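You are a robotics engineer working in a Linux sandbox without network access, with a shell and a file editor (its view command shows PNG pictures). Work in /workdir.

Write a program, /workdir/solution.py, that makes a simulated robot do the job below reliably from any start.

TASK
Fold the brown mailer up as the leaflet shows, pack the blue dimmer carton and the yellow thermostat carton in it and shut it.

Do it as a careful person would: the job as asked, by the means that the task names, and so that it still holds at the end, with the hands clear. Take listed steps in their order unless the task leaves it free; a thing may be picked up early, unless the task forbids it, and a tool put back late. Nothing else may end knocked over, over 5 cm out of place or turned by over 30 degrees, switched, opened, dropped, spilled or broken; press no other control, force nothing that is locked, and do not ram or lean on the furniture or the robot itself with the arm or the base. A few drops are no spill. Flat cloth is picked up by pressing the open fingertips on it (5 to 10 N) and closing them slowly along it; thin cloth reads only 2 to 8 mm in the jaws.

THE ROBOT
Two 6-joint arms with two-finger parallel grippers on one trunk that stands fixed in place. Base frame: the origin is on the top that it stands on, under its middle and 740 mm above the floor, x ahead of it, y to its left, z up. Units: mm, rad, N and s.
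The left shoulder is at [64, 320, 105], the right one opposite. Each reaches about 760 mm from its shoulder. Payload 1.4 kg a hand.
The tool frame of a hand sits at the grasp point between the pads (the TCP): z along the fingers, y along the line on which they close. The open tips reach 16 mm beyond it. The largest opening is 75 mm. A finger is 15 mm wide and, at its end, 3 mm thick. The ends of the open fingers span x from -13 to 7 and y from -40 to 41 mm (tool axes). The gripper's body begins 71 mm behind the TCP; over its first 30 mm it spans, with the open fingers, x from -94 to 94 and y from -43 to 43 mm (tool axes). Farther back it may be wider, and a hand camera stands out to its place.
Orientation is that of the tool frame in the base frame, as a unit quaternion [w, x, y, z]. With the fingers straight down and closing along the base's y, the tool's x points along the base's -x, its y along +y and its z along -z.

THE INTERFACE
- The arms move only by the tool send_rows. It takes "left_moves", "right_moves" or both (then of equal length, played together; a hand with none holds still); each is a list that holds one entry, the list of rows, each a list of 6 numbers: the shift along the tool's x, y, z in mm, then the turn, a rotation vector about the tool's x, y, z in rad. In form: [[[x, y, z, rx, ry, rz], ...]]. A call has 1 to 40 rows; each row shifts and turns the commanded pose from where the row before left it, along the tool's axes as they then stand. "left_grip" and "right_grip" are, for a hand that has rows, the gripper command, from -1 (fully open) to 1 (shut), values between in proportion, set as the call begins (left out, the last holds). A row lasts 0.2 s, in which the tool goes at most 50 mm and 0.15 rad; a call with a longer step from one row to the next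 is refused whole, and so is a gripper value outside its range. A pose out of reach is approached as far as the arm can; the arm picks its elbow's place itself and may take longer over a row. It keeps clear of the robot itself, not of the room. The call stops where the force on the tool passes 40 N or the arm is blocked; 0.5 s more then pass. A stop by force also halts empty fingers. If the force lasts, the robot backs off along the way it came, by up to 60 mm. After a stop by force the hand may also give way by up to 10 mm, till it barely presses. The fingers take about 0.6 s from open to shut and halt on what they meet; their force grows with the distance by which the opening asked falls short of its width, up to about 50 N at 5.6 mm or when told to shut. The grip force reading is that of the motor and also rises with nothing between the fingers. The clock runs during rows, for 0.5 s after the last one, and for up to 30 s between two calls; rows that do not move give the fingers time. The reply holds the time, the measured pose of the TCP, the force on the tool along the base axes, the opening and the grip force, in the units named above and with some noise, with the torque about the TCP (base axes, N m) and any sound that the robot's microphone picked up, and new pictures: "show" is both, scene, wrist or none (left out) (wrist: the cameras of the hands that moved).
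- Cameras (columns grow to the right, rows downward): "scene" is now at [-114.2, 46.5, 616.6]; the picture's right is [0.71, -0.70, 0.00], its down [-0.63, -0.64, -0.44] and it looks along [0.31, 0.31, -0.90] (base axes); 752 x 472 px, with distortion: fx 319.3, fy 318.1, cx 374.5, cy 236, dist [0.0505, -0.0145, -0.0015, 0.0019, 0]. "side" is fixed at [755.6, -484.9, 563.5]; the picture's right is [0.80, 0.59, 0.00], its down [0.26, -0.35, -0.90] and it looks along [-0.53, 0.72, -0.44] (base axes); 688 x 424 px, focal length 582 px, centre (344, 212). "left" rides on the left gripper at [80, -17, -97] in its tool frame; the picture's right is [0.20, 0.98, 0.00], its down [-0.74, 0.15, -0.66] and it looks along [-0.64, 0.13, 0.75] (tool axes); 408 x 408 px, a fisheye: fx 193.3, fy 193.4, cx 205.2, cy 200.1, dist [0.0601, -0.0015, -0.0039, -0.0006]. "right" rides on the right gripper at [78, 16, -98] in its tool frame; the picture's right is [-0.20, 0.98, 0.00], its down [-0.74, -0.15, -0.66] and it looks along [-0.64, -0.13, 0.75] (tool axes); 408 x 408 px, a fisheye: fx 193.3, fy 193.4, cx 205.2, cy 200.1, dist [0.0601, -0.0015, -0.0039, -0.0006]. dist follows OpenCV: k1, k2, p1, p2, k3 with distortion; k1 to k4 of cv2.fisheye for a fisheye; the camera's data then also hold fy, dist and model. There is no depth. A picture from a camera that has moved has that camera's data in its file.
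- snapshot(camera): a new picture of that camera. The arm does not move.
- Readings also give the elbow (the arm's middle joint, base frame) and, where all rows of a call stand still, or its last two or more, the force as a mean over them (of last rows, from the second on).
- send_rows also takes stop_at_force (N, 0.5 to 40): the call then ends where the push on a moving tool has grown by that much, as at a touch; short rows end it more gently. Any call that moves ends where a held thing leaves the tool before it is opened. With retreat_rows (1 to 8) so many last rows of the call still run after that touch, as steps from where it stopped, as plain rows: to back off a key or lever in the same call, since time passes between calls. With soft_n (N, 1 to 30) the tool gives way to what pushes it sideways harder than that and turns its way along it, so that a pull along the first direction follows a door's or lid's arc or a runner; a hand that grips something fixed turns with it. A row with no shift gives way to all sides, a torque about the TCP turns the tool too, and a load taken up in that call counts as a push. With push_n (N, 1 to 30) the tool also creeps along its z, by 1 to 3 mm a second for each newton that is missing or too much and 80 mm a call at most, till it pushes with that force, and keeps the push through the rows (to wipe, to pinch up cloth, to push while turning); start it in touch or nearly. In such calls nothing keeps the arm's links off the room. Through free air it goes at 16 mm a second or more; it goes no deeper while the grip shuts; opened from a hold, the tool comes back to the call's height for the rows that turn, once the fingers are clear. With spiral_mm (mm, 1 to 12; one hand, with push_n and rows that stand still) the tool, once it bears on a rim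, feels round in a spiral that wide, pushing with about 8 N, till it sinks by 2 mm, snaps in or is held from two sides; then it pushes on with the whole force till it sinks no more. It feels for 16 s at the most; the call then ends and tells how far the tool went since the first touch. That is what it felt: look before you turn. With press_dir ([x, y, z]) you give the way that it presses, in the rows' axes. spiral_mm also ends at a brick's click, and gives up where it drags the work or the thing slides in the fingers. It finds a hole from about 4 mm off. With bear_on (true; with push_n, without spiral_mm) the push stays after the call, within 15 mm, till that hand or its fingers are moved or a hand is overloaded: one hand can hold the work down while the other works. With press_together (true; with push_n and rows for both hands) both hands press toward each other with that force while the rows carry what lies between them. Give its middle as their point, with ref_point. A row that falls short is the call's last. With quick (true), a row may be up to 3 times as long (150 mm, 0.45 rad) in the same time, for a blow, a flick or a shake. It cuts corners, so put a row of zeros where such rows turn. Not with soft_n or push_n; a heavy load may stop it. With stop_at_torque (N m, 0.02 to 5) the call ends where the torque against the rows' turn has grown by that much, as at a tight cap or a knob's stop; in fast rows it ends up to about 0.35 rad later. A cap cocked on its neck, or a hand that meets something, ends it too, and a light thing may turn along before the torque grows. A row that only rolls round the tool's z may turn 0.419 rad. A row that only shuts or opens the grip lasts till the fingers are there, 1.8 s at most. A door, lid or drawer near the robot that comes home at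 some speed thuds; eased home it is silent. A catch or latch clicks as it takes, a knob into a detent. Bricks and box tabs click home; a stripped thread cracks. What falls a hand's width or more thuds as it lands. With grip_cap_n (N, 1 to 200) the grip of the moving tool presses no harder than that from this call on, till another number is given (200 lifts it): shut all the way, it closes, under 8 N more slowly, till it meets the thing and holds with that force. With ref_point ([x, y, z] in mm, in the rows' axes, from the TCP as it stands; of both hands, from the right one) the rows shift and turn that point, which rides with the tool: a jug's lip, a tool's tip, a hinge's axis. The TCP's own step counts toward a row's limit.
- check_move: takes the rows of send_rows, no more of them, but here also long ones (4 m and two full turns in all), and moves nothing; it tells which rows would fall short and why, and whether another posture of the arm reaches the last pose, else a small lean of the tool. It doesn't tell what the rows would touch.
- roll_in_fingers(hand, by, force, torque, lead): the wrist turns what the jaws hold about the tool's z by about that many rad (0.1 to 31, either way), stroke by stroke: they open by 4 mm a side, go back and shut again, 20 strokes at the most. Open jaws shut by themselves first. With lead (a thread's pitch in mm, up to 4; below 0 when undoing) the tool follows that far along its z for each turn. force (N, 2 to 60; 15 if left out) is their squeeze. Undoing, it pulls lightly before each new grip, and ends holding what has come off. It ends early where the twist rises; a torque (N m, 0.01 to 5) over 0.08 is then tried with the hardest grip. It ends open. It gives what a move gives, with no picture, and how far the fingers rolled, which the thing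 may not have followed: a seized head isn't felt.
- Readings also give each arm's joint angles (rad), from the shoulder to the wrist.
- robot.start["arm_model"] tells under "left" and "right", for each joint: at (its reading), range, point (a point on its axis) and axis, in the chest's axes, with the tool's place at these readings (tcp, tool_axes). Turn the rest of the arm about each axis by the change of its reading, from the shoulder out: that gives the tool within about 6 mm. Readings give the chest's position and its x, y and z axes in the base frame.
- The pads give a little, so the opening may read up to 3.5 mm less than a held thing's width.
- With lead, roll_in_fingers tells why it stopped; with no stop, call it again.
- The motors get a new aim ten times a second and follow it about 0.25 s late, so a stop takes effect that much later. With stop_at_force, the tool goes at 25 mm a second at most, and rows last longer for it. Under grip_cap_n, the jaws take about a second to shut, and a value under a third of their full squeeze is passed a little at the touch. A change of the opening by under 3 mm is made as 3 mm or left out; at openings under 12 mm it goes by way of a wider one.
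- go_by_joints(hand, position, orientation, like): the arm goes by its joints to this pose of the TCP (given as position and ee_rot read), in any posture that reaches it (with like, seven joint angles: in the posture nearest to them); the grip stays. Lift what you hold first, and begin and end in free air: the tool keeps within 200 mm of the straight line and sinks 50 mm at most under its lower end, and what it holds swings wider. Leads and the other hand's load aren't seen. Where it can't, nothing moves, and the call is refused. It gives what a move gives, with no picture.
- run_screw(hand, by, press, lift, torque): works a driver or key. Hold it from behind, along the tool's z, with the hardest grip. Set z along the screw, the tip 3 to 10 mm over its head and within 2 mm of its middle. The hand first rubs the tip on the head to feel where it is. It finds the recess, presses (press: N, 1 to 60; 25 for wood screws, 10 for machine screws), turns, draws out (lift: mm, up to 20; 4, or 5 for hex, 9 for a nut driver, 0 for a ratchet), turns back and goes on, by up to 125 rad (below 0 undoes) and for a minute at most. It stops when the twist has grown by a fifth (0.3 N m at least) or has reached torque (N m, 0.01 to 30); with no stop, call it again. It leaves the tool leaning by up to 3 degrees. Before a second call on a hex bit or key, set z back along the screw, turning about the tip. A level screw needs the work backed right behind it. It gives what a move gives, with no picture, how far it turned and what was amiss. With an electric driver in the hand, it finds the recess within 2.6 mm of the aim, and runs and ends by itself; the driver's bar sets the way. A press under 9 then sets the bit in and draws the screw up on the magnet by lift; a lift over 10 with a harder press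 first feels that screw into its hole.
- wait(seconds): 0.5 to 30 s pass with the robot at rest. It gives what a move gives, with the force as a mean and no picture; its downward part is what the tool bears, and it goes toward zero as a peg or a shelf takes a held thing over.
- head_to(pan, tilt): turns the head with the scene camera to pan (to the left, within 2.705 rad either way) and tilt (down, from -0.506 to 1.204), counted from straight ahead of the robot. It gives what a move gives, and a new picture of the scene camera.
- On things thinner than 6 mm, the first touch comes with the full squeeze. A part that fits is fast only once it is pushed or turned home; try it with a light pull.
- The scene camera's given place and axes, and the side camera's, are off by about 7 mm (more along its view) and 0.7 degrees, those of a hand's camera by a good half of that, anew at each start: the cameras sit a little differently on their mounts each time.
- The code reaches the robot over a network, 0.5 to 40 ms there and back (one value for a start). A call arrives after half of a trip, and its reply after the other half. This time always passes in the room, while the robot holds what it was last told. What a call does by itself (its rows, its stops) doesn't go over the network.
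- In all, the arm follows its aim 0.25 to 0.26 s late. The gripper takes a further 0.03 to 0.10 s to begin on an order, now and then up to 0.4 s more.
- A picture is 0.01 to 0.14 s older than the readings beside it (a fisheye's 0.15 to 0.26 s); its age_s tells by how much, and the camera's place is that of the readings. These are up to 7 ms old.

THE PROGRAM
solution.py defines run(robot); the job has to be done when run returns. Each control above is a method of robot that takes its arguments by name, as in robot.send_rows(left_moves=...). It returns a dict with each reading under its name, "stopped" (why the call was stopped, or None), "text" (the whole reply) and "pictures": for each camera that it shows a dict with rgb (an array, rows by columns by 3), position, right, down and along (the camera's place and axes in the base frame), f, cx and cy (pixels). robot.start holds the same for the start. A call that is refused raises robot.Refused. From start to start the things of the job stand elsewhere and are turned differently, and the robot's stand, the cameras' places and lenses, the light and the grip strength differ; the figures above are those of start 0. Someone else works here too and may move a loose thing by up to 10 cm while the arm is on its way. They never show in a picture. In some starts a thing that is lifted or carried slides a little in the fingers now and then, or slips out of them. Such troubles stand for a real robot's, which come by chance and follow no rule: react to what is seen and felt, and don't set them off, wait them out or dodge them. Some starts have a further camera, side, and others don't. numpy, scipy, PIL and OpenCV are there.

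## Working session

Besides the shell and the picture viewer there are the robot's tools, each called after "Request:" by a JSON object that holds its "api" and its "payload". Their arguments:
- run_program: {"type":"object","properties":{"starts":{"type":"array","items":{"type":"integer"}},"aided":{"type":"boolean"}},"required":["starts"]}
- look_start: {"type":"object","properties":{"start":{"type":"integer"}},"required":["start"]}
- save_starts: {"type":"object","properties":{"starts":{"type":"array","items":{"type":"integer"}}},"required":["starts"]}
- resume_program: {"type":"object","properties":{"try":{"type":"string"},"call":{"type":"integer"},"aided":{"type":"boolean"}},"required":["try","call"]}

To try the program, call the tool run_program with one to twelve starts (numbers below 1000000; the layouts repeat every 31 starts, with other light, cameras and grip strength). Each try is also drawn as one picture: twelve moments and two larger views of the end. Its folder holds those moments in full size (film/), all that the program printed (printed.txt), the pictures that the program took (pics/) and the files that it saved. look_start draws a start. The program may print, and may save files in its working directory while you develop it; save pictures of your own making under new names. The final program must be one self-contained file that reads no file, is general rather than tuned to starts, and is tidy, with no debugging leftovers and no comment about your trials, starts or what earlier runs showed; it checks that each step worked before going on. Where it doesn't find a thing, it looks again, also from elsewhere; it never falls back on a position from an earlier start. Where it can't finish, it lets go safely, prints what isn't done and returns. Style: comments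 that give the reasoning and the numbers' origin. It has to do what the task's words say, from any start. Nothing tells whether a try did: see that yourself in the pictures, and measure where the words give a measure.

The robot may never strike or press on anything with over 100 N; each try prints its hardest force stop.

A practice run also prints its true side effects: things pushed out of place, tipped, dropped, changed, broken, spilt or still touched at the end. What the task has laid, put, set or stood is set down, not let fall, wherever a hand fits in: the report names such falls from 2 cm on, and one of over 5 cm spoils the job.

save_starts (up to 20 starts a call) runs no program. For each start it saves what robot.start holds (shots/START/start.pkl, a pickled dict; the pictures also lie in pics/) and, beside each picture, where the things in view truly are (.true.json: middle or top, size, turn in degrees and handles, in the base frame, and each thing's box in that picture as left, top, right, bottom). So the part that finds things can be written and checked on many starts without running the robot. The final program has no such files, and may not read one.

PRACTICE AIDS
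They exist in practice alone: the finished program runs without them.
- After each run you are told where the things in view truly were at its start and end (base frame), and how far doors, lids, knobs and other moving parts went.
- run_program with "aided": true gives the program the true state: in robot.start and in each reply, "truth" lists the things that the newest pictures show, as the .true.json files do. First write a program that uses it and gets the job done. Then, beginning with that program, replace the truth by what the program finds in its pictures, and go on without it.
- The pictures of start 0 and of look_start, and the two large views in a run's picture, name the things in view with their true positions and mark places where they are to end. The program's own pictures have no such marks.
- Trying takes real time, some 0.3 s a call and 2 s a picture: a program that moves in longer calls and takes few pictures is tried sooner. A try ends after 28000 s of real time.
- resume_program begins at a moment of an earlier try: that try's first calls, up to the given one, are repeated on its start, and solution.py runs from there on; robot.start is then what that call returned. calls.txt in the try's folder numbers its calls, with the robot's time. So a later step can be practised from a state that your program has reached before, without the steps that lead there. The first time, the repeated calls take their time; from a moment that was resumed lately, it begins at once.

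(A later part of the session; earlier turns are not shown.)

Request:
{"api": "run_program", "payload": {"starts": [200,201,202,203,204,205,206,207,208,209,210,211], "aided": false}}

```text
start 200: the program ran to its end; ended at 1236 s after 522 calls; force stops 0; side effects: none; picture: runs/098_start200/film.png
truly, at the start (base frame, mm): brown mailer middle [229.0, 222.0, 2.0], turned 94.0 degrees; blue dimmer carton middle [-5.0, 542.0, 19.0], turned -92.0 degrees; brown mailer inside top [225.0, 222.0, 3.0], turned 94.0 degrees; yellow thermostat carton middle [84.0, 539.0, 17.0], turned -92.0 degrees; brown mailer right front ear middle [309.0, 344.0, 2.0], turned to -0.0 degrees (shut 90.0, open 0.0); brown mailer front wall middle [319.0, 228.0, 2.0], turned to 0.0 degrees (shut 90.0, open 0.0); brown mailer right outer wall middle [220.0, 347.0, 2.0], turned to -0.0 degrees (shut 90.0, open 0.0); brown mailer left front ear middle [326.0, 113.0, 2.0], turned to -0.0 degrees (shut 90.0, open 0.0); brown mailer right wall top middle [217.0, 381.0, 2.0], turned to 0.0 degrees (shut 90.0, open 0.0); brown mailer right inner wall middle [215.0, 416.0, 2.0], turned to 0.0 degrees (shut 90.0, open 0.0); brown mailer left outer wall middle [238.0, 97.0, 2.0], turned to -0.0 degrees (shut 90.0, open 0.0); brown mailer right back ear middle [131.0, 331.0, 2.0], turned to 0.0 degrees (shut 90.0, open 0.0); brown mailer back wall middle [138.0, 215.0, 2.0], turned to -0.0 degrees (shut 90.0, open 0.0); brown mailer left wall top middle [240.0, 63.0, 2.0], turned to 0.0 degrees (shut 90.0, open 0.0); brown mailer left inner wall middle [243.0, 28.0, 2.0], turned to 0.0 degrees (shut 90.0, open 0.0); brown mailer left back ear middle [148.0, 100.0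, 2.0], turned to 0.0 degrees (shut 90.0, open 0.0)
truly, at the end (base frame, mm): brown mailer middle [265.0, 12.0, 2.0], turned -89.0 degrees; blue dimmer carton middle [261.0, -18.0, 14.0], turned -179.0 degrees; brown mailer inside top [269.0, 12.0, 3.0], turned -89.0 degrees; yellow thermostat carton middle [263.0, 49.0, 12.0], turned -180.0 degrees; order board middle [36.0, 547.0, 4.0], turned -93.0 degrees; brown mailer left wall top middle [264.0, 102.0, 65.0], turned to 83.9 degrees (shut 90.0, open 0.0); brown mailer left outer wall middle [264.0, 105.0, 33.0], turned to 89.6 degrees (shut 90.0, open 0.0); brown mailer left front ear middle [231.0, 102.0, 32.0], turned to 89.5 degrees (shut 90.0, open 0.0); brown mailer left inner wall middle [264.0, 98.0, 34.0], turned to 95.4 degrees (shut 90.0, open 0.0); brown mailer left back ear middle [296.0, 102.0, 31.0], turned to 89.5 degrees (shut 90.0, open 0.0); brown mailer left lid wing middle [265.0, 90.0, 39.0], turned to 100.9 degrees (shut 90.0, open 0.0); brown mailer right wall top middle [266.0, -78.0, 65.0], turned to 83.4 degrees (shut 90.0, open 0.0); brown mailer right outer wall middle [266.0, -82.0, 33.0], turned to 89.6 degrees (shut 90.0, open 0.0); brown mailer right front ear middle [233.0, -78.0, 32.0], turned to 89.5 degrees (shut 90.0, open 0.0); brown mailer right inner wall middle [266.0, -74.0, 34.0], turned to 95.9 degrees (shut 90.0, open 0.0); brown mailer right back ear middle [298.0, -78.0, 31.0], turned to 89.5 degrees (shut 90.0, open 0.0)
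truly, parts that move: brown mailer right front ear turns from 90 (shut) to 0 (open) degrees: -0 at the start, -74 to 153.9 on the way, 89.5 at the end; brown mailer front wall turns from 90 (shut) to 0 (open) degrees: 0 at the start, 0 to 159.8 on the way, 89.3 at the end; brown mailer right outer wall turns from 90 (shut) to 0 (open) degrees: -0 at the start, -0.2 to 90.4 on the way, 89.6 at the end; brown mailer left front ear turns from 90 (shut) to 0 (open) degrees: -0 at the start, -70.3 to 155.6 on the way, 89.5 at the end; brown mailer right wall top turns from 90 (shut) to 0 (open) degrees: 0 at the start, -0.3 to 128.8 on the way, 83.4 at the end; brown mailer right inner wall turns from 90 (shut) to 0 (open) degrees: 0 at the start, 0 to 102.9 on the way, 95.9 at the end; brown mailer left outer wall turns from 90 (shut) to 0 (open) degrees: -0 at the start, -1.8 to 90.4 on the way, 89.6 at the end; brown mailer right back ear turns from 90 (shut) to 0 (open) degrees: 0 at the start, -72.7 to 146.6 on the way, 89.5 at the end
The mailer is folded, packed and shut.

start 201: the program ran to its end; ended at 1623 s after 596 calls; force stops 0; side effects: none; picture: runs/098_start201/film.png
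truly, at the start (base frame, mm): brown mailer middle [178.0, -177.0, 2.0], turned 59.0 degrees; blue dimmer carton middle [385.0, 104.0, 19.0], turned -125.0 degrees; brown mailer inside top [175.0, -175.0, 3.0], turned 59.0 degrees; yellow thermostat carton middle [458.0, 52.0, 17.0], turned -125.0 degrees; order board middle [420.0, 79.0, 4.0], turned -125.0 degrees; brown mailer front wall middle [255.0, -224.0, 2.0], turned to 0.0 degrees (shut 90.0, open 0.0); brown mailer right front ear middle [315.0, -125.0, 2.0], turned to -0.0 degrees (shut 90.0, open 0.0); brown mailer left front ear middle [194.0, -323.0, 2.0], turned to -0.0 degrees (shut 90.0, open 0.0); brown mailer right inner wall middle [279.0, -12.0, 2.0], turned to 0.0 degrees (shut 90.0, open 0.0); brown mailer right outer wall middle [243.0, -71.0, 2.0], turned to -0.0 degrees (shut 90.0, open 0.0); brown mailer left outer wall middle [113.0, -284.0, 2.0], turned to -0.0 degrees (shut 90.0, open 0.0); brown mailer right wall top middle [261.0, -41.0, 2.0], turned to 0.0 degrees (shut 90.0, open 0.0); brown mailer left wall top middle [95.0, -314.0, 2.0], turned to 0.0 degrees (shut 90.0, open 0.0); brown mailer left inner wall middle [77.0, -343.0, 2.0], turned to 0.0 degrees (shut 90.0, open 0.0); brown mailer back wall middle [101.0, -130.0, 2.0], turned to -0.0 degrees (shut 90.0, open 0.0); brown mailer right back ear middle [163.0, -32.0, 2.0], turned to 0.0 degrees (shut 90.0, open 0.0)
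truly, at the end (base frame, mm): brown mailer middle [335.0, -99.0, 2.0], turned -103.0 degrees; blue dimmer carton middle [330.0, -127.0, 14.0], turned 168.0 degrees; brown mailer inside top [339.0, -100.0, 3.0], turned -103.0 degrees; yellow thermostat carton middle [340.0, -68.0, 12.0], turned 168.0 degrees; brown mailer right wall top middle [315.0, -187.0, 65.0], turned to 83.0 degrees (shut 90.0, open 0.0); brown mailer right front ear middle [282.0, -179.0, 32.0], turned to 89.5 degrees (shut 90.0, open 0.0); brown mailer right lid wing middle [355.0, -203.0, 123.0], turned to 49.3 degrees (shut 90.0, open 0.0); brown mailer right inner wall middle [315.0, -183.0, 34.0], turned to 96.3 degrees (shut 90.0, open 0.0); brown mailer right outer wall middle [314.0, -190.0, 33.0], turned to 89.6 degrees (shut 90.0, open 0.0); brown mailer front wall middle [277.0, -86.0, 33.0], turned to 89.4 degrees (shut 90.0, open 0.0); brown mailer right back ear middle [347.0, -194.0, 32.0], turned to 89.5 degrees (shut 90.0, open 0.0); brown mailer tuck flap middle [370.0, -107.0, 190.0], turned to 68.0 degrees (shut 90.0, open 0.0); brown mailer lid middle [394.0, -112.0, 122.0], turned to -1.3 degrees (shut 90.0, open 0.0); brown mailer back wall middle [392.0, -112.0, 33.0], turned to 89.8 degrees (shut 90.0, open 0.0); brown mailer left wall top middle [355.0, -11.0, 65.0], turned to 82.0 degrees (shut 90.0, open 0.0); brown mailer left front ear middle [322.0, -4.0, 32.0], turned to 89.5 degrees (shut 90.0, open 0.0)
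truly, parts that move: brown mailer front wall turns from 90 (shut) to 0 (open) degrees: 0 at the start, 0 to 145.9 on the way, 89.4 at the end; brown mailer right front ear turns from 90 (shut) to 0 (open) degrees: -0 at the start, -26.2 to 149 on the way, 89.5 at the end; brown mailer left front ear turns from 90 (shut) to 0 (open) degrees: -0 at the start, -26.2 to 150.1 on the way, 89.5 at the end; brown mailer right inner wall turns from 90 (shut) to 0 (open) degrees: 0 at the start, 0 to 109.1 on the way, 96.3 at the end; brown mailer right outer wall turns from 90 (shut) to 0 (open) degrees: -0 at the start, -0.1 to 90.1 on the way, 89.6 at the end; brown mailer left outer wall turns from 90 (shut) to 0 (open) degrees: -0 at the start, -0.1 to 90.4 on the way, 89.6 at the end; brown mailer right wall top turns from 90 (shut) to 0 (open) degrees: 0 at the start, -0.1 to 126.8 on the way, 83 at the end; brown mailer left wall top turns from 90 (shut) to 0 (open) degrees: 0 at the start, 0 to 116.7 on the way, 82 at the end
Backing off: a hand fell short of its way
Once more: fold the wings and the tuck
Backing off: a hand does not get on
Backing off: the right hand has no way to [ 230. -400.  110.]
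Once more: fold the wings and the tuck
Backing off: the right hand has no way to [ 230. -400.  110.]
Backing off: the right hand has no way to [ 200. -470.  110.]
Backing off: the right hand has no way to [ 230. -400.  110.]
Backing off: the right hand has no way to [ 200. -470.  110.]
Backing off: the right hand has no way to [ 277. -197.  142.]
Backing off: the right hand has no way to [ 230. -400.  110.]
Once more: fold the wings and the tuck
Backing off: the right hand has no way to [ 230. -400.  110.]
Backing off: the right hand has no way to [ 200. -470.  110.]
Backing off: the right hand has no way to [ 310. -236.  142.]
Backing off: the right hand has no way to [ 230. -400.  110.]
Once more: fold the wings and the tuck
Backing off: the right hand has no way to [ 308. -234.  142.]
Backing off: the right hand has no way to [ 230. -400.  110.]
Backing off: could not fold the wings and the tuck
Not done: fold the wings and the tuck; lower the lid; tuck the lid in; press the lid shut

start 202: the program ran to its end; ended at 1218 s after 503 calls; force stops 0; side effects: none; picture: runs/098_start202/film.png
truly, at the start (base frame, mm): brown mailer middle [268.0, 198.0, 2.0], turned 60.0 degrees; blue dimmer carton middle [99.0, 649.0, 19.0], turned -142.0 degrees; brown mailer inside top [264.0, 200.0, 3.0], turned 60.0 degrees; yellow thermostat carton middle [155.0, 578.0, 17.0], turned -142.0 degrees; brown mailer right front ear middle [403.0, 254.0, 2.0], turned to -0.0 degrees (shut 90.0, open 0.0); brown mailer right wall top middle [348.0, 337.0, 2.0], turned to 0.0 degrees (shut 90.0, open 0.0); brown mailer right outer wall middle [330.0, 306.0, 2.0], turned to -0.0 degrees (shut 90.0, open 0.0); brown mailer right inner wall middle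 [365.0, 366.0, 2.0], turned to 0.0 degrees (shut 90.0, open 0.0); brown mailer front wall middle [346.0, 153.0, 2.0], turned to 0.0 degrees (shut 90.0, open 0.0); brown mailer right back ear middle [248.0, 343.0, 2.0], turned to 0.0 degrees (shut 90.0, open 0.0); brown mailer back wall middle [189.0, 243.0, 2.0], turned to -0.0 degrees (shut 90.0, open 0.0); brown mailer right lid wing middle [164.0, 379.0, 2.0], turned to 0.0 degrees (shut 90.0, open 0.0); brown mailer left front ear middle [287.0, 53.0, 2.0], turned to -0.0 degrees (shut 90.0, open 0.0); brown mailer left outer wall middle [205.0, 90.0, 2.0], turned to -0.0 degrees (shut 90.0, open 0.0); brown mailer lid middle [112.0, 288.0, 2.0], turned to -0.0 degrees (shut 90.0, open 0.0); brown mailer left back ear middle [133.0, 142.0, 2.0], turned to 0.0 degrees (shut 90.0, open 0.0)
truly, at the end (base frame, mm): brown mailer middle [304.0, 11.0, 2.0], turned -88.0 degrees; blue dimmer carton middle [306.0, -19.0, 14.0], turned -178.0 degrees; brown mailer inside top [308.0, 11.0, 3.0], turned -88.0 degrees; yellow thermostat carton middle [306.0, 48.0, 12.0], turned -178.0 degrees; order board middle [128.0, 627.0, 4.0], turned -143.0 degrees; brown mailer left wall top middle [301.0, 101.0, 65.0], turned to 81.7 degrees (shut 90.0, open 0.0); brown mailer left front ear middle [268.0, 100.0, 32.0], turned to 89.5 degrees (shut 90.0, open 0.0); brown mailer left outer wall middle [301.0, 104.0, 33.0], turned to 89.6 degrees (shut 90.0, open 0.0); brown mailer left inner wall middle [301.0, 97.0, 35.0], turned to 97.6 degrees (shut 90.0, open 0.0); brown mailer left back ear middle [333.0, 102.0, 31.0], turned to 89.5 degrees (shut 90.0, open 0.0); brown mailer left lid wing middle [302.0, 88.0, 39.0], turned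 to 100.9 degrees (shut 90.0, open 0.0); brown mailer right wall top middle [306.0, -79.0, 65.0], turned to 82.9 degrees (shut 90.0, open 0.0); brown mailer right outer wall middle [306.0, -83.0, 33.0], turned to 89.6 degrees (shut 90.0, open 0.0); brown mailer right inner wall middle [306.0, -76.0, 34.0], turned to 96.3 degrees (shut 90.0, open 0.0); brown mailer right back ear middle [338.0, -78.0, 31.0], turned to 89.5 degrees (shut 90.0, open 0.0); brown mailer right lid wing middle [307.0, -66.0, 39.0], turned to 103.0 degrees (shut 90.0, open 0.0)
truly, parts that move: brown mailer right front ear turns from 90 (shut) to 0 (open) degrees: -0 at the start, -72.3 to 152.7 on the way, 89.5 at the end; brown mailer right wall top turns from 90 (shut) to 0 (open) degrees: 0 at the start, -2.6 to 120.3 on the way, 82.9 at the end; brown mailer right outer wall turns from 90 (shut) to 0 (open) degrees: -0 at the start, -0.1 to 90.4 on the way, 89.6 at the end; brown mailer right inner wall turns from 90 (shut) to 0 (open) degrees: 0 at the start, -0.1 to 107.4 on the way, 96.3 at the end; brown mailer front wall turns from 90 (shut) to 0 (open) degrees: 0 at the start, 0 to 159.3 on the way, 89.3 at the end; brown mailer right back ear turns from 90 (shut) to 0 (open) degrees: 0 at the start, -67.7 to 145.8 on the way, 89.5 at the end; brown mailer back wall turns from 90 (shut) to 0 (open) degrees: -0 at the start, -0 to 160.1 on the way, 91 at the end; brown mailer right lid wing turns from 90 (shut) to 0 (open) degrees: 0 at the start, -2.3 to 172 on the way, 103 at the end
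Backing off: stopped in row 4 (left hand): the held thing left the tool; the commanded pose is now the measured one
Once more: pack the yellow thermostat carton
The mailer is folded, packed and shut.

start 203: the program ran to its end; ended at 1215 s after 509 calls; force stops 0; side effects: none; picture: runs/098_start203/film.png
truly, at the start (base frame, mm): brown mailer middle [255.0, 191.0, 2.0], turned 64.0 degrees; blue dimmer carton middle [159.0, 570.0, 19.0], turned -142.0 degrees; brown mailer inside top [251.0, 193.0, 3.0], turned 64.0 degrees; yellow thermostat carton middle [215.0, 500.0, 17.0], turned -142.0 degrees; brown mailer right front ear middle [386.0, 256.0, 2.0], turned to -0.0 degrees (shut 90.0, open 0.0); brown mailer right wall top middle [325.0, 334.0, 2.0], turned to 0.0 degrees (shut 90.0, open 0.0); brown mailer right outer wall middle [310.0, 303.0, 2.0], turned to -0.0 degrees (shut 90.0, open 0.0); brown mailer right inner wall middle [340.0, 365.0, 2.0], turned to 0.0 degrees (shut 90.0, open 0.0); brown mailer front wall middle [336.0, 151.0, 2.0], turned to 0.0 degrees (shut 90.0, open 0.0); brown mailer right back ear middle [226.0, 335.0, 2.0], turned to 0.0 degrees (shut 90.0, open 0.0); brown mailer back wall middle [173.0, 231.0, 2.0], turned to -0.0 degrees (shut 90.0, open 0.0); brown mailer right lid wing middle [140.0, 365.0, 2.0], turned to 0.0 degrees (shut 90.0, open 0.0); brown mailer left front ear middle [283.0, 47.0, 2.0], turned to -0.0 degrees (shut 90.0, open 0.0); brown mailer left outer wall middle [199.0, 79.0, 2.0], turned to -0.0 degrees (shut 90.0, open 0.0); brown mailer lid middle [94.0, 270.0, 2.0], turned to -0.0 degrees (shut 90.0, open 0.0); order board middle [186.0, 537.0, 4.0], turned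 -142.0 degrees
truly, at the end (base frame, mm): brown mailer middle [301.0, 13.0, 2.0], turned -88.0 degrees; blue dimmer carton middle [304.0, -15.0, 14.0], turned -179.0 degrees; brown mailer inside top [305.0, 14.0, 3.0], turned -88.0 degrees; yellow thermostat carton middle [306.0, 50.0, 12.0], turned -176.0 degrees; order board middle [189.0, 544.0, 4.0], turned -141.0 degrees; brown mailer left wall top middle [297.0, 103.0, 65.0], turned to 82.0 degrees (shut 90.0, open 0.0); brown mailer left front ear middle [264.0, 102.0, 32.0], turned to 89.5 degrees (shut 90.0, open 0.0); brown mailer left outer wall middle [297.0, 107.0, 33.0], turned to 89.6 degrees (shut 90.0, open 0.0); brown mailer left inner wall middle [297.0, 100.0, 34.0], turned to 97.3 degrees (shut 90.0, open 0.0); brown mailer left back ear middle [329.0, 105.0, 31.0], turned to 89.5 degrees (shut 90.0, open 0.0); brown mailer left lid wing middle [299.0, 91.0, 39.0], turned to 101.3 degrees (shut 90.0, open 0.0); brown mailer right wall top middle [304.0, -77.0, 65.0], turned to 88.8 degrees (shut 90.0, open 0.0); brown mailer right front ear middle [271.0, -78.0, 32.0], turned to 89.5 degrees (shut 90.0, open 0.0); brown mailer right outer wall middle [304.0, -80.0, 33.0], turned to 89.6 degrees (shut 90.0, open 0.0); brown mailer right inner wall middle [304.0, -73.0, 34.0], turned to 90.5 degrees (shut 90.0, open 0.0); brown mailer right back ear middle [336.0, -75.0, 31.0], turned to 89.5 degrees (shut 90.0, open 0.0)
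truly, parts that move: brown mailer right front ear turns from 90 (shut) to 0 (open) degrees: -0 at the start, -68.5 to 152.2 on the way, 89.5 at the end; brown mailer right wall top turns from 90 (shut) to 0 (open) degrees: 0 at the start, -2.4 to 122.8 on the way, 88.8 at the end; brown mailer right outer wall turns from 90 (shut) to 0 (open) degrees: -0 at the start, -0.1 to 90.4 on the way, 89.6 at the end; brown mailer right inner wall turns from 90 (shut) to 0 (open) degrees: 0 at the start, 0 to 109.4 on the way, 90.5 at the end; brown mailer front wall turns from 90 (shut) to 0 (open) degrees: 0 at the start, 0 to 159.3 on the way, 89.5 at the end; brown mailer right back ear turns from 90 (shut) to 0 (open) degrees: 0 at the start, -74.9 to 147.5 on the way, 89.5 at the end; brown mailer back wall turns from 90 (shut) to 0 (open) degrees: -0 at the start, -0 to 161.7 on the way, 90.9 at the end; brown mailer right lid wing turns from 90 (shut) to 0 (open) degrees: 0 at the start, -1.8 to 172 on the way, 103 at the end
The mailer is folded, packed and shut.

start 204: the program ran to its end; ended at 1181 s after 487 calls; force stops 0; side effects: none; picture: runs/098_start204/film.png
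truly, at the start (base frame, mm): brown mailer middle [258.0, 191.0, 2.0], turned 67.0 degrees; blue dimmer carton middle [192.0, 568.0, 19.0], turned 57.0 degrees; brown mailer inside top [255.0, 192.0, 3.0], turned 67.0 degrees; yellow thermostat carton middle [117.0, 618.0, 17.0], turned 57.0 degrees; brown mailer right front ear middle [386.0, 262.0, 2.0], turned to -0.0 degrees (shut 90.0, open 0.0); brown mailer right wall top middle [322.0, 338.0, 2.0], turned to 0.0 degrees (shut 90.0, open 0.0); brown mailer right outer wall middle [308.0, 306.0, 2.0], turned to -0.0 degrees (shut 90.0, open 0.0); brown mailer right inner wall middle [335.0, 369.0, 2.0], turned to 0.0 degrees (shut 90.0, open 0.0); brown mailer front wall middle [341.0, 155.0, 2.0], turned to 0.0 degrees (shut 90.0, open 0.0); brown mailer right back ear middle [222.0, 333.0, 2.0], turned to 0.0 degrees (shut 90.0, open 0.0); brown mailer back wall middle [175.0, 227.0, 2.0], turned to -0.0 degrees (shut 90.0, open 0.0); brown mailer left front ear middle [294.0, 49.0, 2.0], turned to -0.0 degrees (shut 90.0, open 0.0); brown mailer right lid wing middle [135.0, 359.0, 2.0], turned to 0.0 degrees (shut 90.0, open 0.0); brown mailer left outer wall middle [209.0, 76.0, 2.0], turned to -0.0 degrees (shut 90.0, open 0.0); brown mailer lid middle [94.0, 262.0, 2.0], turned to -0.0 degrees (shut 90.0, open 0.0); brown mailer left back ear middle [131.0, 119.0, 2.0], turned to 0.0 degrees (shut 90.0, open 0.0)
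truly, at the end (base frame, mm): brown mailer middle [352.0, 9.0, 2.0], turned -85.0 degrees; blue dimmer carton middle [356.0, -20.0, 14.0], turned 5.0 degrees; brown mailer inside top [356.0, 10.0, 3.0], turned -85.0 degrees; yellow thermostat carton middle [353.0, 46.0, 12.0], turned 5.0 degrees; order board middle [157.0, 601.0, 4.0], turned 56.0 degrees; brown mailer left front ear middle [312.0, 96.0, 32.0], turned to 89.5 degrees (shut 90.0, open 0.0); brown mailer left wall top middle [344.0, 99.0, 65.0], turned to 81.6 degrees (shut 90.0, open 0.0); brown mailer left outer wall middle [344.0, 102.0, 33.0], turned to 89.6 degrees (shut 90.0, open 0.0); brown mailer left inner wall middle [345.0, 95.0, 35.0], turned to 97.6 degrees (shut 90.0, open 0.0); brown mailer right front ear middle [326.0, -83.0, 32.0], turned to 89.5 degrees (shut 90.0, open 0.0); brown mailer left lid wing middle [346.0, 87.0, 39.0], turned to 100.9 degrees (shut 90.0, open 0.0); brown mailer left back ear middle [377.0, 102.0, 31.0], turned to 89.5 degrees (shut 90.0, open 0.0); brown mailer right wall top middle [359.0, -81.0, 65.0], turned to 85.4 degrees (shut 90.0, open 0.0); brown mailer right outer wall middle [359.0, -84.0, 33.0], turned to 89.6 degrees (shut 90.0, open 0.0); brown mailer right inner wall middle [359.0, -77.0, 34.0], turned to 93.9 degrees (shut 90.0, open 0.0); brown mailer right lid wing middle [359.0, -67.0, 39.0], turned to 103.0 degrees (shut 90.0, open 0.0)
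truly, parts that move: brown mailer right front ear turns from 90 (shut) to 0 (open) degrees: -0 at the start, -71.5 to 147.7 on the way, 89.5 at the end; brown mailer right wall top turns from 90 (shut) to 0 (open) degrees: 0 at the start, -2.8 to 103.3 on the way, 85.4 at the end; brown mailer right outer wall turns from 90 (shut) to 0 (open) degrees: -0 at the start, -0.1 to 90.4 on the way, 89.6 at the end; brown mailer right inner wall turns from 90 (shut) to 0 (open) degrees: 0 at the start, 0 to 110.9 on the way, 93.9 at the end; brown mailer front wall turns from 90 (shut) to 0 (open) degrees: 0 at the start, 0 to 159.6 on the way, 89.5 at the end; brown mailer right back ear turns from 90 (shut) to 0 (open) degrees: 0 at the start, -72.7 to 145.5 on the way, 89.5 at the end; brown mailer back wall turns from 90 (shut) to 0 (open) degrees: -0 at the start, -0.1 to 161.1 on the way, 90.9 at the end; brown mailer left front ear turns from 90 (shut) to 0 (open) degrees: -0 at the start, -73 to 156.4 on the way, 89.5 at the end
The mailer is folded, packed and shut.

start 205: the program ran to its end; ended at 1193 s after 506 calls; force stops 0; side effects: none; picture: runs/098_start205/film.png
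truly, at the start (base frame, mm): brown mailer middle [212.0, 154.0, 2.0], turned 80.0 degrees; blue dimmer carton middle [168.0, 557.0, 19.0], turned -178.0 degrees; brown mailer inside top [208.0, 155.0, 3.0], turned 80.0 degrees; yellow thermostat carton middle [171.0, 467.0, 17.0], turned -178.0 degrees; brown mailer right front ear middle [320.0, 252.0, 2.0], turned to -0.0 degrees (shut 90.0, open 0.0); brown mailer right wall top middle [240.0, 311.0, 2.0], turned to 0.0 degrees (shut 90.0, open 0.0); brown mailer right inner wall middle [246.0, 345.0, 2.0], turned to 0.0 degrees (shut 90.0, open 0.0); brown mailer right outer wall middle [234.0, 277.0, 2.0], turned to -0.0 degrees (shut 90.0, open 0.0); brown mailer front wall middle [300.0, 138.0, 2.0], turned to 0.0 degrees (shut 90.0, open 0.0); brown mailer right back ear middle [145.0, 285.0, 2.0], turned to 0.0 degrees (shut 90.0, open 0.0); brown mailer left front ear middle [278.0, 24.0, 2.0], turned to -0.0 degrees (shut 90.0, open 0.0); brown mailer back wall middle [122.0, 171.0, 2.0], turned to -0.0 degrees (shut 90.0, open 0.0); order board middle [169.0, 514.0, 4.0], turned -178.0 degrees; brown mailer left outer wall middle [189.0, 31.0, 2.0], turned to -0.0 degrees (shut 90.0, open 0.0); brown mailer left inner wall middle [177.0, -37.0, 2.0], turned to 0.0 degrees (shut 90.0, open 0.0); brown mailer right lid wing middle [53.0, 290.0, 2.0], turned to 0.0 degrees (shut 90.0, open 0.0)
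truly, at the end (base frame, mm): brown mailer middle [314.0, 15.0, 2.0], turned -88.0 degrees; blue dimmer carton middle [313.0, -13.0, 14.0], turned -179.0 degrees; brown mailer inside top [318.0, 15.0, 3.0], turned -88.0 degrees; yellow thermostat carton middle [312.0, 51.0, 12.0], turned -178.0 degrees; order board middle [172.0, 520.0, 4.0], turned -178.0 degrees; brown mailer left wall top middle [311.0, 106.0, 65.0], turned to 81.4 degrees (shut 90.0, open 0.0); brown mailer left front ear middle [278.0, 104.0, 32.0], turned to 89.5 degrees (shut 90.0, open 0.0); brown mailer left outer wall middle [311.0, 109.0, 33.0], turned to 89.6 degrees (shut 90.0, open 0.0); brown mailer left inner wall middle [311.0, 102.0, 35.0], turned to 97.9 degrees (shut 90.0, open 0.0); brown mailer left back ear middle [343.0, 107.0, 31.0], turned to 89.5 degrees (shut 90.0, open 0.0); brown mailer left lid wing middle [312.0, 93.0, 39.0], turned to 100.9 degrees (shut 90.0, open 0.0); brown mailer right front ear middle [284.0, -76.0, 32.0], turned to 89.5 degrees (shut 90.0, open 0.0); brown mailer right wall top middle [317.0, -75.0, 65.0], turned to 83.5 degrees (shut 90.0, open 0.0); brown mailer right outer wall middle [317.0, -78.0, 33.0], turned to 89.6 degrees (shut 90.0, open 0.0); brown mailer right inner wall middle [317.0, -71.0, 34.0], turned to 95.8 degrees (shut 90.0, open 0.0); brown mailer right back ear middle [349.0, -74.0, 31.0], turned to 89.5 degrees (shut 90.0, open 0.0)
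truly, parts that move: brown mailer right front ear turns from 90 (shut) to 0 (open) degrees: -0 at the start, -68.9 to 148.5 on the way, 89.5 at the end; brown mailer right wall top turns from 90 (shut) to 0 (open) degrees: 0 at the start, -1.5 to 118.2 on the way, 83.5 at the end; brown mailer right inner wall turns from 90 (shut) to 0 (open) degrees: 0 at the start, -0.3 to 101.6 on the way, 95.8 at the end; brown mailer right outer wall turns from 90 (shut) to 0 (open) degrees: -0 at the start, -0.1 to 90.4 on the way, 89.6 at the end; brown mailer front wall turns from 90 (shut) to 0 (open) degrees: 0 at the start, 0 to 159.3 on the way, 89.3 at the end; brown mailer right back ear turns from 90 (shut) to 0 (open) degrees: 0 at the start, -73.9 to 144.9 on the way, 89.5 at the end; brown mailer left front ear turns from 90 (shut) to 0 (open) degrees: -0 at the start, -72.4 to 154.5 on the way, 89.5 at the end; brown mailer back wall turns from 90 (shut) to 0 (open) degrees: -0 at the start, -0 to 161.4 on the way, 91.1 at the end
Backing off: stopped in row 4 (left hand): the held thing left the tool; the commanded pose is now the measured one
Once more: pack the blue dimmer carton
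The mailer is folded, packed and shut.

start 206: the program ran to its end; ended at 1243 s after 513 calls; force stops 0; side effects: none; picture: runs/098_start206/film.png
truly, at the start (base frame, mm): brown mailer middle [279.0, 241.0, 2.0], turned 75.0 degrees; blue dimmer carton middle [138.0, 589.0, 19.0], turned -108.0 degrees; brown mailer inside top [276.0, 242.0, 3.0], turned 75.0 degrees; yellow thermostat carton middle [224.0, 561.0, 17.0], turned -108.0 degrees; brown mailer right front ear middle [396.0, 330.0, 2.0], turned to -0.0 degrees (shut 90.0, open 0.0); brown mailer front wall middle [367.0, 218.0, 2.0], turned to 0.0 degrees (shut 90.0, open 0.0); brown mailer right outer wall middle [312.0, 362.0, 2.0], turned to -0.0 degrees (shut 90.0, open 0.0); brown mailer right wall top middle [321.0, 396.0, 2.0], turned to 0.0 degrees (shut 90.0, open 0.0); brown mailer right inner wall middle [330.0, 429.0, 2.0], turned to 0.0 degrees (shut 90.0, open 0.0); brown mailer right back ear middle [224.0, 377.0, 2.0], turned to 0.0 degrees (shut 90.0, open 0.0); brown mailer left front ear middle [335.0, 106.0, 2.0], turned to -0.0 degrees (shut 90.0, open 0.0); brown mailer back wall middle [192.0, 265.0, 2.0], turned to -0.0 degrees (shut 90.0, open 0.0); brown mailer left outer wall middle [247.0, 121.0, 2.0], turned to -0.0 degrees (shut 90.0, open 0.0); brown mailer left wall top middle [238.0, 87.0, 2.0], turned to 0.0 degrees (shut 90.0, open 0.0); brown mailer left back ear middle [163.0, 153.0, 2.0], turned to 0.0 degrees (shut 90.0, open 0.0); brown mailer right lid wing middle [133.0, 390.0, 2.0], turned to 0.0 degrees (shut 90.0, open 0.0)
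truly, at the end (base frame, mm): brown mailer middle [334.0, 15.0, 2.0], turned -85.0 degrees; blue dimmer carton middle [334.0, -14.0, 14.0], turned -176.0 degrees; brown mailer inside top [338.0, 16.0, 3.0], turned -85.0 degrees; yellow thermostat carton middle [334.0, 53.0, 12.0], turned -176.0 degrees; order board middle [182.0, 590.0, 4.0], turned -109.0 degrees; brown mailer left wall top middle [325.0, 105.0, 65.0], turned to 82.3 degrees (shut 90.0, open 0.0); brown mailer left front ear middle [292.0, 102.0, 32.0], turned to 89.5 degrees (shut 90.0, open 0.0); brown mailer left outer wall middle [325.0, 108.0, 33.0], turned to 89.6 degrees (shut 90.0, open 0.0); brown mailer left inner wall middle [326.0, 101.0, 34.0], turned to 97.0 degrees (shut 90.0, open 0.0); brown mailer left back ear middle [357.0, 108.0, 31.0], turned to 89.5 degrees (shut 90.0, open 0.0); brown mailer left lid wing middle [327.0, 93.0, 39.0], turned to 101.0 degrees (shut 90.0, open 0.0); brown mailer right front ear middle [309.0, -78.0, 32.0], turned to 89.5 degrees (shut 90.0, open 0.0); brown mailer right wall top middle [342.0, -75.0, 65.0], turned to 84.9 degrees (shut 90.0, open 0.0); brown mailer right outer wall middle [343.0, -78.0, 33.0], turned to 89.6 degrees (shut 90.0, open 0.0); brown mailer right inner wall middle [342.0, -71.0, 34.0], turned to 94.5 degrees (shut 90.0, open 0.0); brown mailer right lid wing middle [341.0, -61.0, 39.0], turned to 103.1 degrees (shut 90.0, open 0.0)
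truly, parts that move: brown mailer right front ear turns from 90 (shut) to 0 (open) degrees: -0 at the start, -68.1 to 150.5 on the way, 89.5 at the end; brown mailer front wall turns from 90 (shut) to 0 (open) degrees: 0 at the start, 0 to 159.2 on the way, 89.2 at the end; brown mailer right outer wall turns from 90 (shut) to 0 (open) degrees: -0 at the start, -0.1 to 90.4 on the way, 89.6 at the end; brown mailer right wall top turns from 90 (shut) to 0 (open) degrees: 0 at the start, -1.5 to 121.4 on the way, 84.9 at the end; brown mailer right inner wall turns from 90 (shut) to 0 (open) degrees: 0 at the start, -0.2 to 106.9 on the way, 94.5 at the end; brown mailer right back ear turns from 90 (shut) to 0 (open) degrees: 0 at the start, -68.3 to 143.8 on the way, 89.5 at the end; brown mailer left front ear turns from 90 (shut) to 0 (open) degrees: -0 at the start, -72.1 to 154.8 on the way, 89.5 at the end; brown mailer back wall turns from 90 (shut) to 0 (open) degrees: -0 at the start, -0.1 to 160.2 on the way, 91.2 at the end
The mailer is folded, packed and shut.

start 207: the program ran to its end; ended at 1200 s after 500 calls; force stops 0; side effects: none; picture: runs/098_start207/film.png
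truly, at the start (base frame, mm): brown mailer middle [280.0, 204.0, 2.0], turned 60.0 degrees; blue dimmer carton middle [136.0, 603.0, 19.0], turned -171.0 degrees; brown mailer inside top [277.0, 206.0, 3.0], turned 60.0 degrees; yellow thermostat carton middle [150.0, 514.0, 17.0], turned -171.0 degrees; brown mailer right front ear middle [415.0, 260.0, 2.0], turned to -0.0 degrees (shut 90.0, open 0.0); brown mailer right outer wall middle [342.0, 312.0, 2.0], turned to -0.0 degrees (shut 90.0, open 0.0); brown mailer right wall top middle [360.0, 342.0, 2.0], turned to 0.0 degrees (shut 90.0, open 0.0); brown mailer right inner wall middle [377.0, 372.0, 2.0], turned to 0.0 degrees (shut 90.0, open 0.0); brown mailer front wall middle [358.0, 159.0, 2.0], turned to 0.0 degrees (shut 90.0, open 0.0); brown mailer right back ear middle [261.0, 349.0, 2.0], turned to 0.0 degrees (shut 90.0, open 0.0); brown mailer back wall middle [201.0, 249.0, 2.0], turned to -0.0 degrees (shut 90.0, open 0.0); brown mailer right lid wing middle [176.0, 385.0, 2.0], turned to 0.0 degrees (shut 90.0, open 0.0); brown mailer left front ear middle [299.0, 58.0, 2.0], turned to -0.0 degrees (shut 90.0, open 0.0); brown mailer left outer wall middle [218.0, 95.0, 2.0], turned to -0.0 degrees (shut 90.0, open 0.0); brown mailer lid middle [124.0, 293.0, 2.0], turned to -0.0 degrees (shut 90.0, open 0.0); brown mailer left back ear middle [145.0, 147.0, 2.0], turned to 0.0 degrees (shut 90.0, open 0.0)
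truly, at the end (base frame, mm): brown mailer middle [312.0, 33.0, 2.0], turned -88.0 degrees; blue dimmer carton middle [314.0, 4.0, 14.0], turned -179.0 degrees; brown mailer inside top [316.0, 33.0, 3.0], turned -88.0 degrees; yellow thermostat carton middle [314.0, 69.0, 12.0], turned -178.0 degrees; order board middle [143.0, 562.0, 4.0], turned -171.0 degrees; brown mailer left wall top middle [309.0, 123.0, 65.0], turned to 82.2 degrees (shut 90.0, open 0.0); brown mailer left front ear middle [276.0, 122.0, 32.0], turned to 89.5 degrees (shut 90.0, open 0.0); brown mailer left outer wall middle [309.0, 126.0, 33.0], turned to 89.6 degrees (shut 90.0, open 0.0); brown mailer left inner wall middle [309.0, 119.0, 34.0], turned to 97.1 degrees (shut 90.0, open 0.0); brown mailer left lid wing middle [310.0, 110.0, 39.0], turned to 100.8 degrees (shut 90.0, open 0.0); brown mailer left back ear middle [341.0, 124.0, 31.0], turned to 89.5 degrees (shut 90.0, open 0.0); brown mailer right wall top middle [314.0, -57.0, 65.0], turned to 82.0 degrees (shut 90.0, open 0.0); brown mailer right front ear middle [281.0, -58.0, 32.0], turned to 89.5 degrees (shut 90.0, open 0.0); brown mailer right outer wall middle [314.0, -61.0, 33.0], turned to 89.6 degrees (shut 90.0, open 0.0); brown mailer right inner wall middle [314.0, -54.0, 34.0], turned to 97.3 degrees (shut 90.0, open 0.0); brown mailer right back ear middle [346.0, -56.0, 31.0], turned to 89.5 degrees (shut 90.0, open 0.0)
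truly, parts that move: brown mailer right front ear turns from 90 (shut) to 0 (open) degrees: -0 at the start, -68 to 151.1 on the way, 89.5 at the end; brown mailer right outer wall turns from 90 (shut) to 0 (open) degrees: -0 at the start, -0.1 to 90 on the way, 89.6 at the end; brown mailer right wall top turns from 90 (shut) to 0 (open) degrees: 0 at the start, -2.5 to 114.7 on the way, 82 at the end; brown mailer right inner wall turns from 90 (shut) to 0 (open) degrees: 0 at the start, 0 to 108.1 on the way, 97.3 at the end; brown mailer front wall turns from 90 (shut) to 0 (open) degrees: 0 at the start, 0 to 159 on the way, 89.4 at the end; brown mailer right back ear turns from 90 (shut) to 0 (open) degrees: 0 at the start, -72.5 to 146.4 on the way, 89.5 at the end; brown mailer back wall turns from 90 (shut) to 0 (open) degrees: -0 at the start, -0 to 161.1 on the way, 90.9 at the end; brown mailer right lid wing turns from 90 (shut) to 0 (open) degrees: 0 at the start, -1.6 to 172 on the way, 103 at the end
The mailer is folded, packed and shut.

start 208: the program ran to its end; ended at 1613 s after 657 calls; force stops 1, the hardest at 40 N; side effects: none; picture: runs/098_start208/film.png
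truly, at the start (base frame, mm): brown mailer middle [154.0, 117.0, 2.0], turned -105.0 degrees; blue dimmer carton middle [244.0, -169.0, 19.0], turned -150.0 degrees; brown mailer inside top [158.0, 116.0, 3.0], turned -105.0 degrees; yellow thermostat carton middle [290.0, -246.0, 17.0], turned -150.0 degrees; brown mailer left lid wing middle [355.0, 173.0, 2.0], turned to 0.0 degrees (shut 90.0, open 0.0); order board middle [266.0, -206.0, 4.0], turned -150.0 degrees; brown mailer left back ear middle [270.0, 207.0, 2.0], turned to 0.0 degrees (shut 90.0, open 0.0); brown mailer left inner wall middle [204.0, 305.0, 2.0], turned to 0.0 degrees (shut 90.0, open 0.0); brown mailer left wall top middle [195.0, 272.0, 2.0], turned to 0.0 degrees (shut 90.0, open 0.0); mailer leaflet middle [569.0, 110.0, 133.0], turned -108.0 degrees; brown mailer left outer wall middle [186.0, 238.0, 2.0], turned to -0.0 degrees (shut 90.0, open 0.0); brown mailer lid middle [327.0, 71.0, 2.0], turned to -0.0 degrees (shut 90.0, open 0.0); brown mailer tuck flap middle [409.0, 49.0, 2.0], turned to -0.0 degrees (shut 90.0, open 0.0); brown mailer back wall middle [241.0, 94.0, 2.0], turned to -0.0 degrees (shut 90.0, open 0.0); brown mailer right lid wing middle [301.0, -31.0, 2.0], turned to 0.0 degrees (shut 90.0, open 0.0); brown mailer left front ear middle [97.0, 253.0, 2.0], turned to -0.0 degrees (shut 90.0, open 0.0)
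truly, at the end (base frame, mm): brown mailer middle [315.0, 32.0, 2.0], turned -87.0 degrees; blue dimmer carton middle [322.0, 3.0, 14.0], turned 178.0 degrees; brown mailer inside top [319.0, 33.0, 3.0], turned -87.0 degrees; yellow thermostat carton middle [327.0, 69.0, 12.0], turned 179.0 degrees; order board middle [271.0, -203.0, 4.0], turned -150.0 degrees; brown mailer right wall top middle [320.0, -58.0, 64.0], turned to 93.8 degrees (shut 90.0, open 0.0); brown mailer right outer wall middle [320.0, -61.0, 33.0], turned to 89.6 degrees (shut 90.0, open 0.0); brown mailer right front ear middle [287.0, -59.0, 32.0], turned to 89.5 degrees (shut 90.0, open 0.0); brown mailer right inner wall middle [320.0, -54.0, 33.0], turned to 85.5 degrees (shut 90.0, open 0.0); brown mailer right back ear middle [352.0, -56.0, 31.0], turned to 89.5 degrees (shut 90.0, open 0.0); brown mailer right lid wing middle [320.0, -44.0, 39.0], turned to 103.0 degrees (shut 90.0, open 0.0); brown mailer left wall top middle [311.0, 122.0, 65.0], turned to 86.4 degrees (shut 90.0, open 0.0); brown mailer left front ear middle [278.0, 121.0, 32.0], turned to 89.5 degrees (shut 90.0, open 0.0); brown mailer left outer wall middle [311.0, 126.0, 33.0], turned to 89.6 degrees (shut 90.0, open 0.0); brown mailer left inner wall middle [311.0, 119.0, 34.0], turned to 92.9 degrees (shut 90.0, open 0.0); brown mailer left back ear middle [343.0, 124.0, 31.0], turned to 89.5 degrees (shut 90.0, open 0.0)
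truly, parts that move: brown mailer left lid wing turns from 90 (shut) to 0 (open) degrees: 0 at the start, -3.1 to 172 on the way, 100.8 at the end; brown mailer left back ear turns from 90 (shut) to 0 (open) degrees: 0 at the start, -51.6 to 141.5 on the way, 89.5 at the end; brown mailer left inner wall turns from 90 (shut) to 0 (open) degrees: 0 at the start, -0.6 to 107.9 on the way, 92.9 at the end; brown mailer left wall top turns from 90 (shut) to 0 (open) degrees: 0 at the start, -0.1 to 125.5 on the way, 86.4 at the end; brown mailer left outer wall turns from 90 (shut) to 0 (open) degrees: -0 at the start, -0.1 to 90.4 on the way, 89.6 at the end; brown mailer lid turns from 90 (shut) to 0 (open) degrees: -0 at the start, -4.1 to 91.3 on the way, 91.3 at the end; brown mailer tuck flap turns from 90 (shut) to 0 (open) degrees: -0 at the start, -0.9 to 122 on the way, 88.3 at the end; brown mailer back wall turns from 90 (shut) to 0 (open) degrees: -0 at the start, -0.1 to 155.1 on the way, 91 at the end
Backing off: stopped in row 6 (right hand): the arm was blocked (forearm on something outside); the commanded pose is now the measured one
Backing off: a hand fell short of its way
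Once more: fold the left ears in
Backing off: a hand fell short of its way
Once more: fold the left ears in
Backing off: stopped in row 1 (left hand): the force on the tool passed its limit at 40 N (the readings are from after the stop); the commanded pose is now the measured one
Once more: roll the right side wall over
The mailer is folded, packed and shut.

start 209: the program ran to its end; ended at 1295 s after 542 calls; force stops 0; side effects: none; picture: runs/098_start209/film.png
truly, at the start (base frame, mm): brown mailer middle [261.0, -120.0, 2.0], turned 70.0 degrees; blue dimmer carton middle [240.0, 269.0, 19.0], turned 167.0 degrees; brown mailer inside top [257.0, -119.0, 3.0], turned 70.0 degrees; yellow thermostat carton middle [220.0, 181.0, 17.0], turned 167.0 degrees; brown mailer left front ear middle [306.0, -259.0, 2.0], turned to -0.0 degrees (shut 90.0, open 0.0); brown mailer front wall middle [346.0, -150.0, 2.0], turned to 0.0 degrees (shut 90.0, open 0.0); order board middle [231.0, 227.0, 4.0], turned 167.0 degrees; brown mailer left outer wall middle [219.0, -238.0, 2.0], turned to -0.0 degrees (shut 90.0, open 0.0); brown mailer left wall top middle [207.0, -271.0, 2.0], turned to 0.0 degrees (shut 90.0, open 0.0); brown mailer left inner wall middle [196.0, -303.0, 2.0], turned to 0.0 degrees (shut 90.0, open 0.0); brown mailer right inner wall middle [325.0, 63.0, 2.0], turned to 0.0 degrees (shut 90.0, open 0.0); brown mailer right front ear middle [383.0, -40.0, 2.0], turned to -0.0 degrees (shut 90.0, open 0.0); brown mailer right wall top middle [314.0, 31.0, 2.0], turned to 0.0 degrees (shut 90.0, open 0.0); brown mailer left back ear middle [138.0, -200.0, 2.0], turned to 0.0 degrees (shut 90.0, open 0.0); brown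 mailer back wall middle [175.0, -90.0, 2.0], turned to -0.0 degrees (shut 90.0, open 0.0); brown mailer right outer wall middle [302.0, -2.0, 2.0], turned to -0.0 degrees (shut 90.0, open 0.0)
truly, at the end (base frame, mm): brown mailer middle [303.0, 11.0, 2.0], turned -88.0 degrees; blue dimmer carton middle [317.0, -19.0, 14.0], turned -179.0 degrees; brown mailer inside top [307.0, 11.0, 3.0], turned -88.0 degrees; yellow thermostat carton middle [310.0, 48.0, 12.0], turned -179.0 degrees; order board middle [224.0, 241.0, 4.0], turned 166.0 degrees; brown mailer left wall top middle [299.0, 101.0, 65.0], turned to 87.4 degrees (shut 90.0, open 0.0); brown mailer left front ear middle [266.0, 100.0, 32.0], turned to 89.5 degrees (shut 90.0, open 0.0); brown mailer left outer wall middle [299.0, 105.0, 33.0], turned to 89.6 degrees (shut 90.0, open 0.0); brown mailer left inner wall middle [299.0, 98.0, 34.0], turned to 92.0 degrees (shut 90.0, open 0.0); brown mailer left back ear middle [331.0, 103.0, 31.0], turned to 89.5 degrees (shut 90.0, open 0.0); brown mailer left lid wing middle [300.0, 89.0, 39.0], turned to 101.0 degrees (shut 90.0, open 0.0); brown mailer right front ear middle [274.0, -80.0, 32.0], turned to 89.5 degrees (shut 90.0, open 0.0); brown mailer right wall top middle [307.0, -79.0, 65.0], turned to 84.9 degrees (shut 90.0, open 0.0); brown mailer right outer wall middle [307.0, -82.0, 33.0], turned to 89.6 degrees (shut 90.0, open 0.0); brown mailer right inner wall middle [306.0, -75.0, 34.0], turned to 94.4 degrees (shut 90.0, open 0.0); brown mailer right back ear middle [339.0, -77.0, 31.0], turned to 89.5 degrees (shut 90.0, open 0.0)
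truly, parts that move: brown mailer left front ear turns from 90 (shut) to 0 (open) degrees: -0 at the start, -71.1 to 151.5 on the way, 89.5 at the end; brown mailer front wall turns from 90 (shut) to 0 (open) degrees: 0 at the start, -0.1 to 159 on the way, 89.3 at the end; brown mailer left outer wall turns from 90 (shut) to 0 (open) degrees: -0 at the start, -1.8 to 90.4 on the way, 89.6 at the end; brown mailer left wall top turns from 90 (shut) to 0 (open) degrees: 0 at the start, -1 to 102.8 on the way, 87.4 at the end; brown mailer left inner wall turns from 90 (shut) to 0 (open) degrees: 0 at the start, 0 to 109.9 on the way, 92 at the end; brown mailer right inner wall turns from 90 (shut) to 0 (open) degrees: 0 at the start, 0 to 104.1 on the way, 94.4 at the end; brown mailer right front ear turns from 90 (shut) to 0 (open) degrees: -0 at the start, -71.1 to 153.7 on the way, 89.5 at the end; brown mailer right wall top turns from 90 (shut) to 0 (open) degrees: 0 at the start, -0.9 to 126.2 on the way, 84.9 at the end
The mailer is folded, packed and shut.

start 210: the program ran to its end; ended at 1204 s after 506 calls; force stops 0; side effects: none; picture: runs/098_start210/film.png
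truly, at the start (base frame, mm): brown mailer middle [263.0, 214.0, 2.0], turned 70.0 degrees; blue dimmer carton middle [185.0, 575.0, 19.0], turned -28.0 degrees; brown mailer inside top [260.0, 215.0, 3.0], turned 70.0 degrees; yellow thermostat carton middle [226.0, 655.0, 17.0], turned -28.0 degrees; brown mailer right front ear middle [387.0, 292.0, 2.0], turned to -0.0 degrees (shut 90.0, open 0.0); brown mailer right outer wall middle [306.0, 331.0, 2.0], turned to -0.0 degrees (shut 90.0, open 0.0); brown mailer right wall top middle [318.0, 364.0, 2.0], turned to 0.0 degrees (shut 90.0, open 0.0); brown mailer right inner wall middle [330.0, 396.0, 2.0], turned to 0.0 degrees (shut 90.0, open 0.0); brown mailer front wall middle [348.0, 183.0, 2.0], turned to 0.0 degrees (shut 90.0, open 0.0); brown mailer right back ear middle [220.0, 354.0, 2.0], turned to 0.0 degrees (shut 90.0, open 0.0); brown mailer back wall middle [178.0, 245.0, 2.0], turned to -0.0 degrees (shut 90.0, open 0.0); brown mailer left front ear middle [307.0, 74.0, 2.0], turned to -0.0 degrees (shut 90.0, open 0.0); brown mailer left outer wall middle [220.0, 97.0, 2.0], turned to -0.0 degrees (shut 90.0, open 0.0); brown mailer right lid wing middle [130.0, 375.0, 2.0], turned to 0.0 degrees (shut 90.0, open 0.0); brown mailer left wall top middle [208.0, 64.0, 2.0], turned to 0.0 degrees (shut 90.0, open 0.0); brown mailer lid middle [95.0, 276.0, 2.0], turned to -0.0 degrees (shut 90.0, open 0.0)
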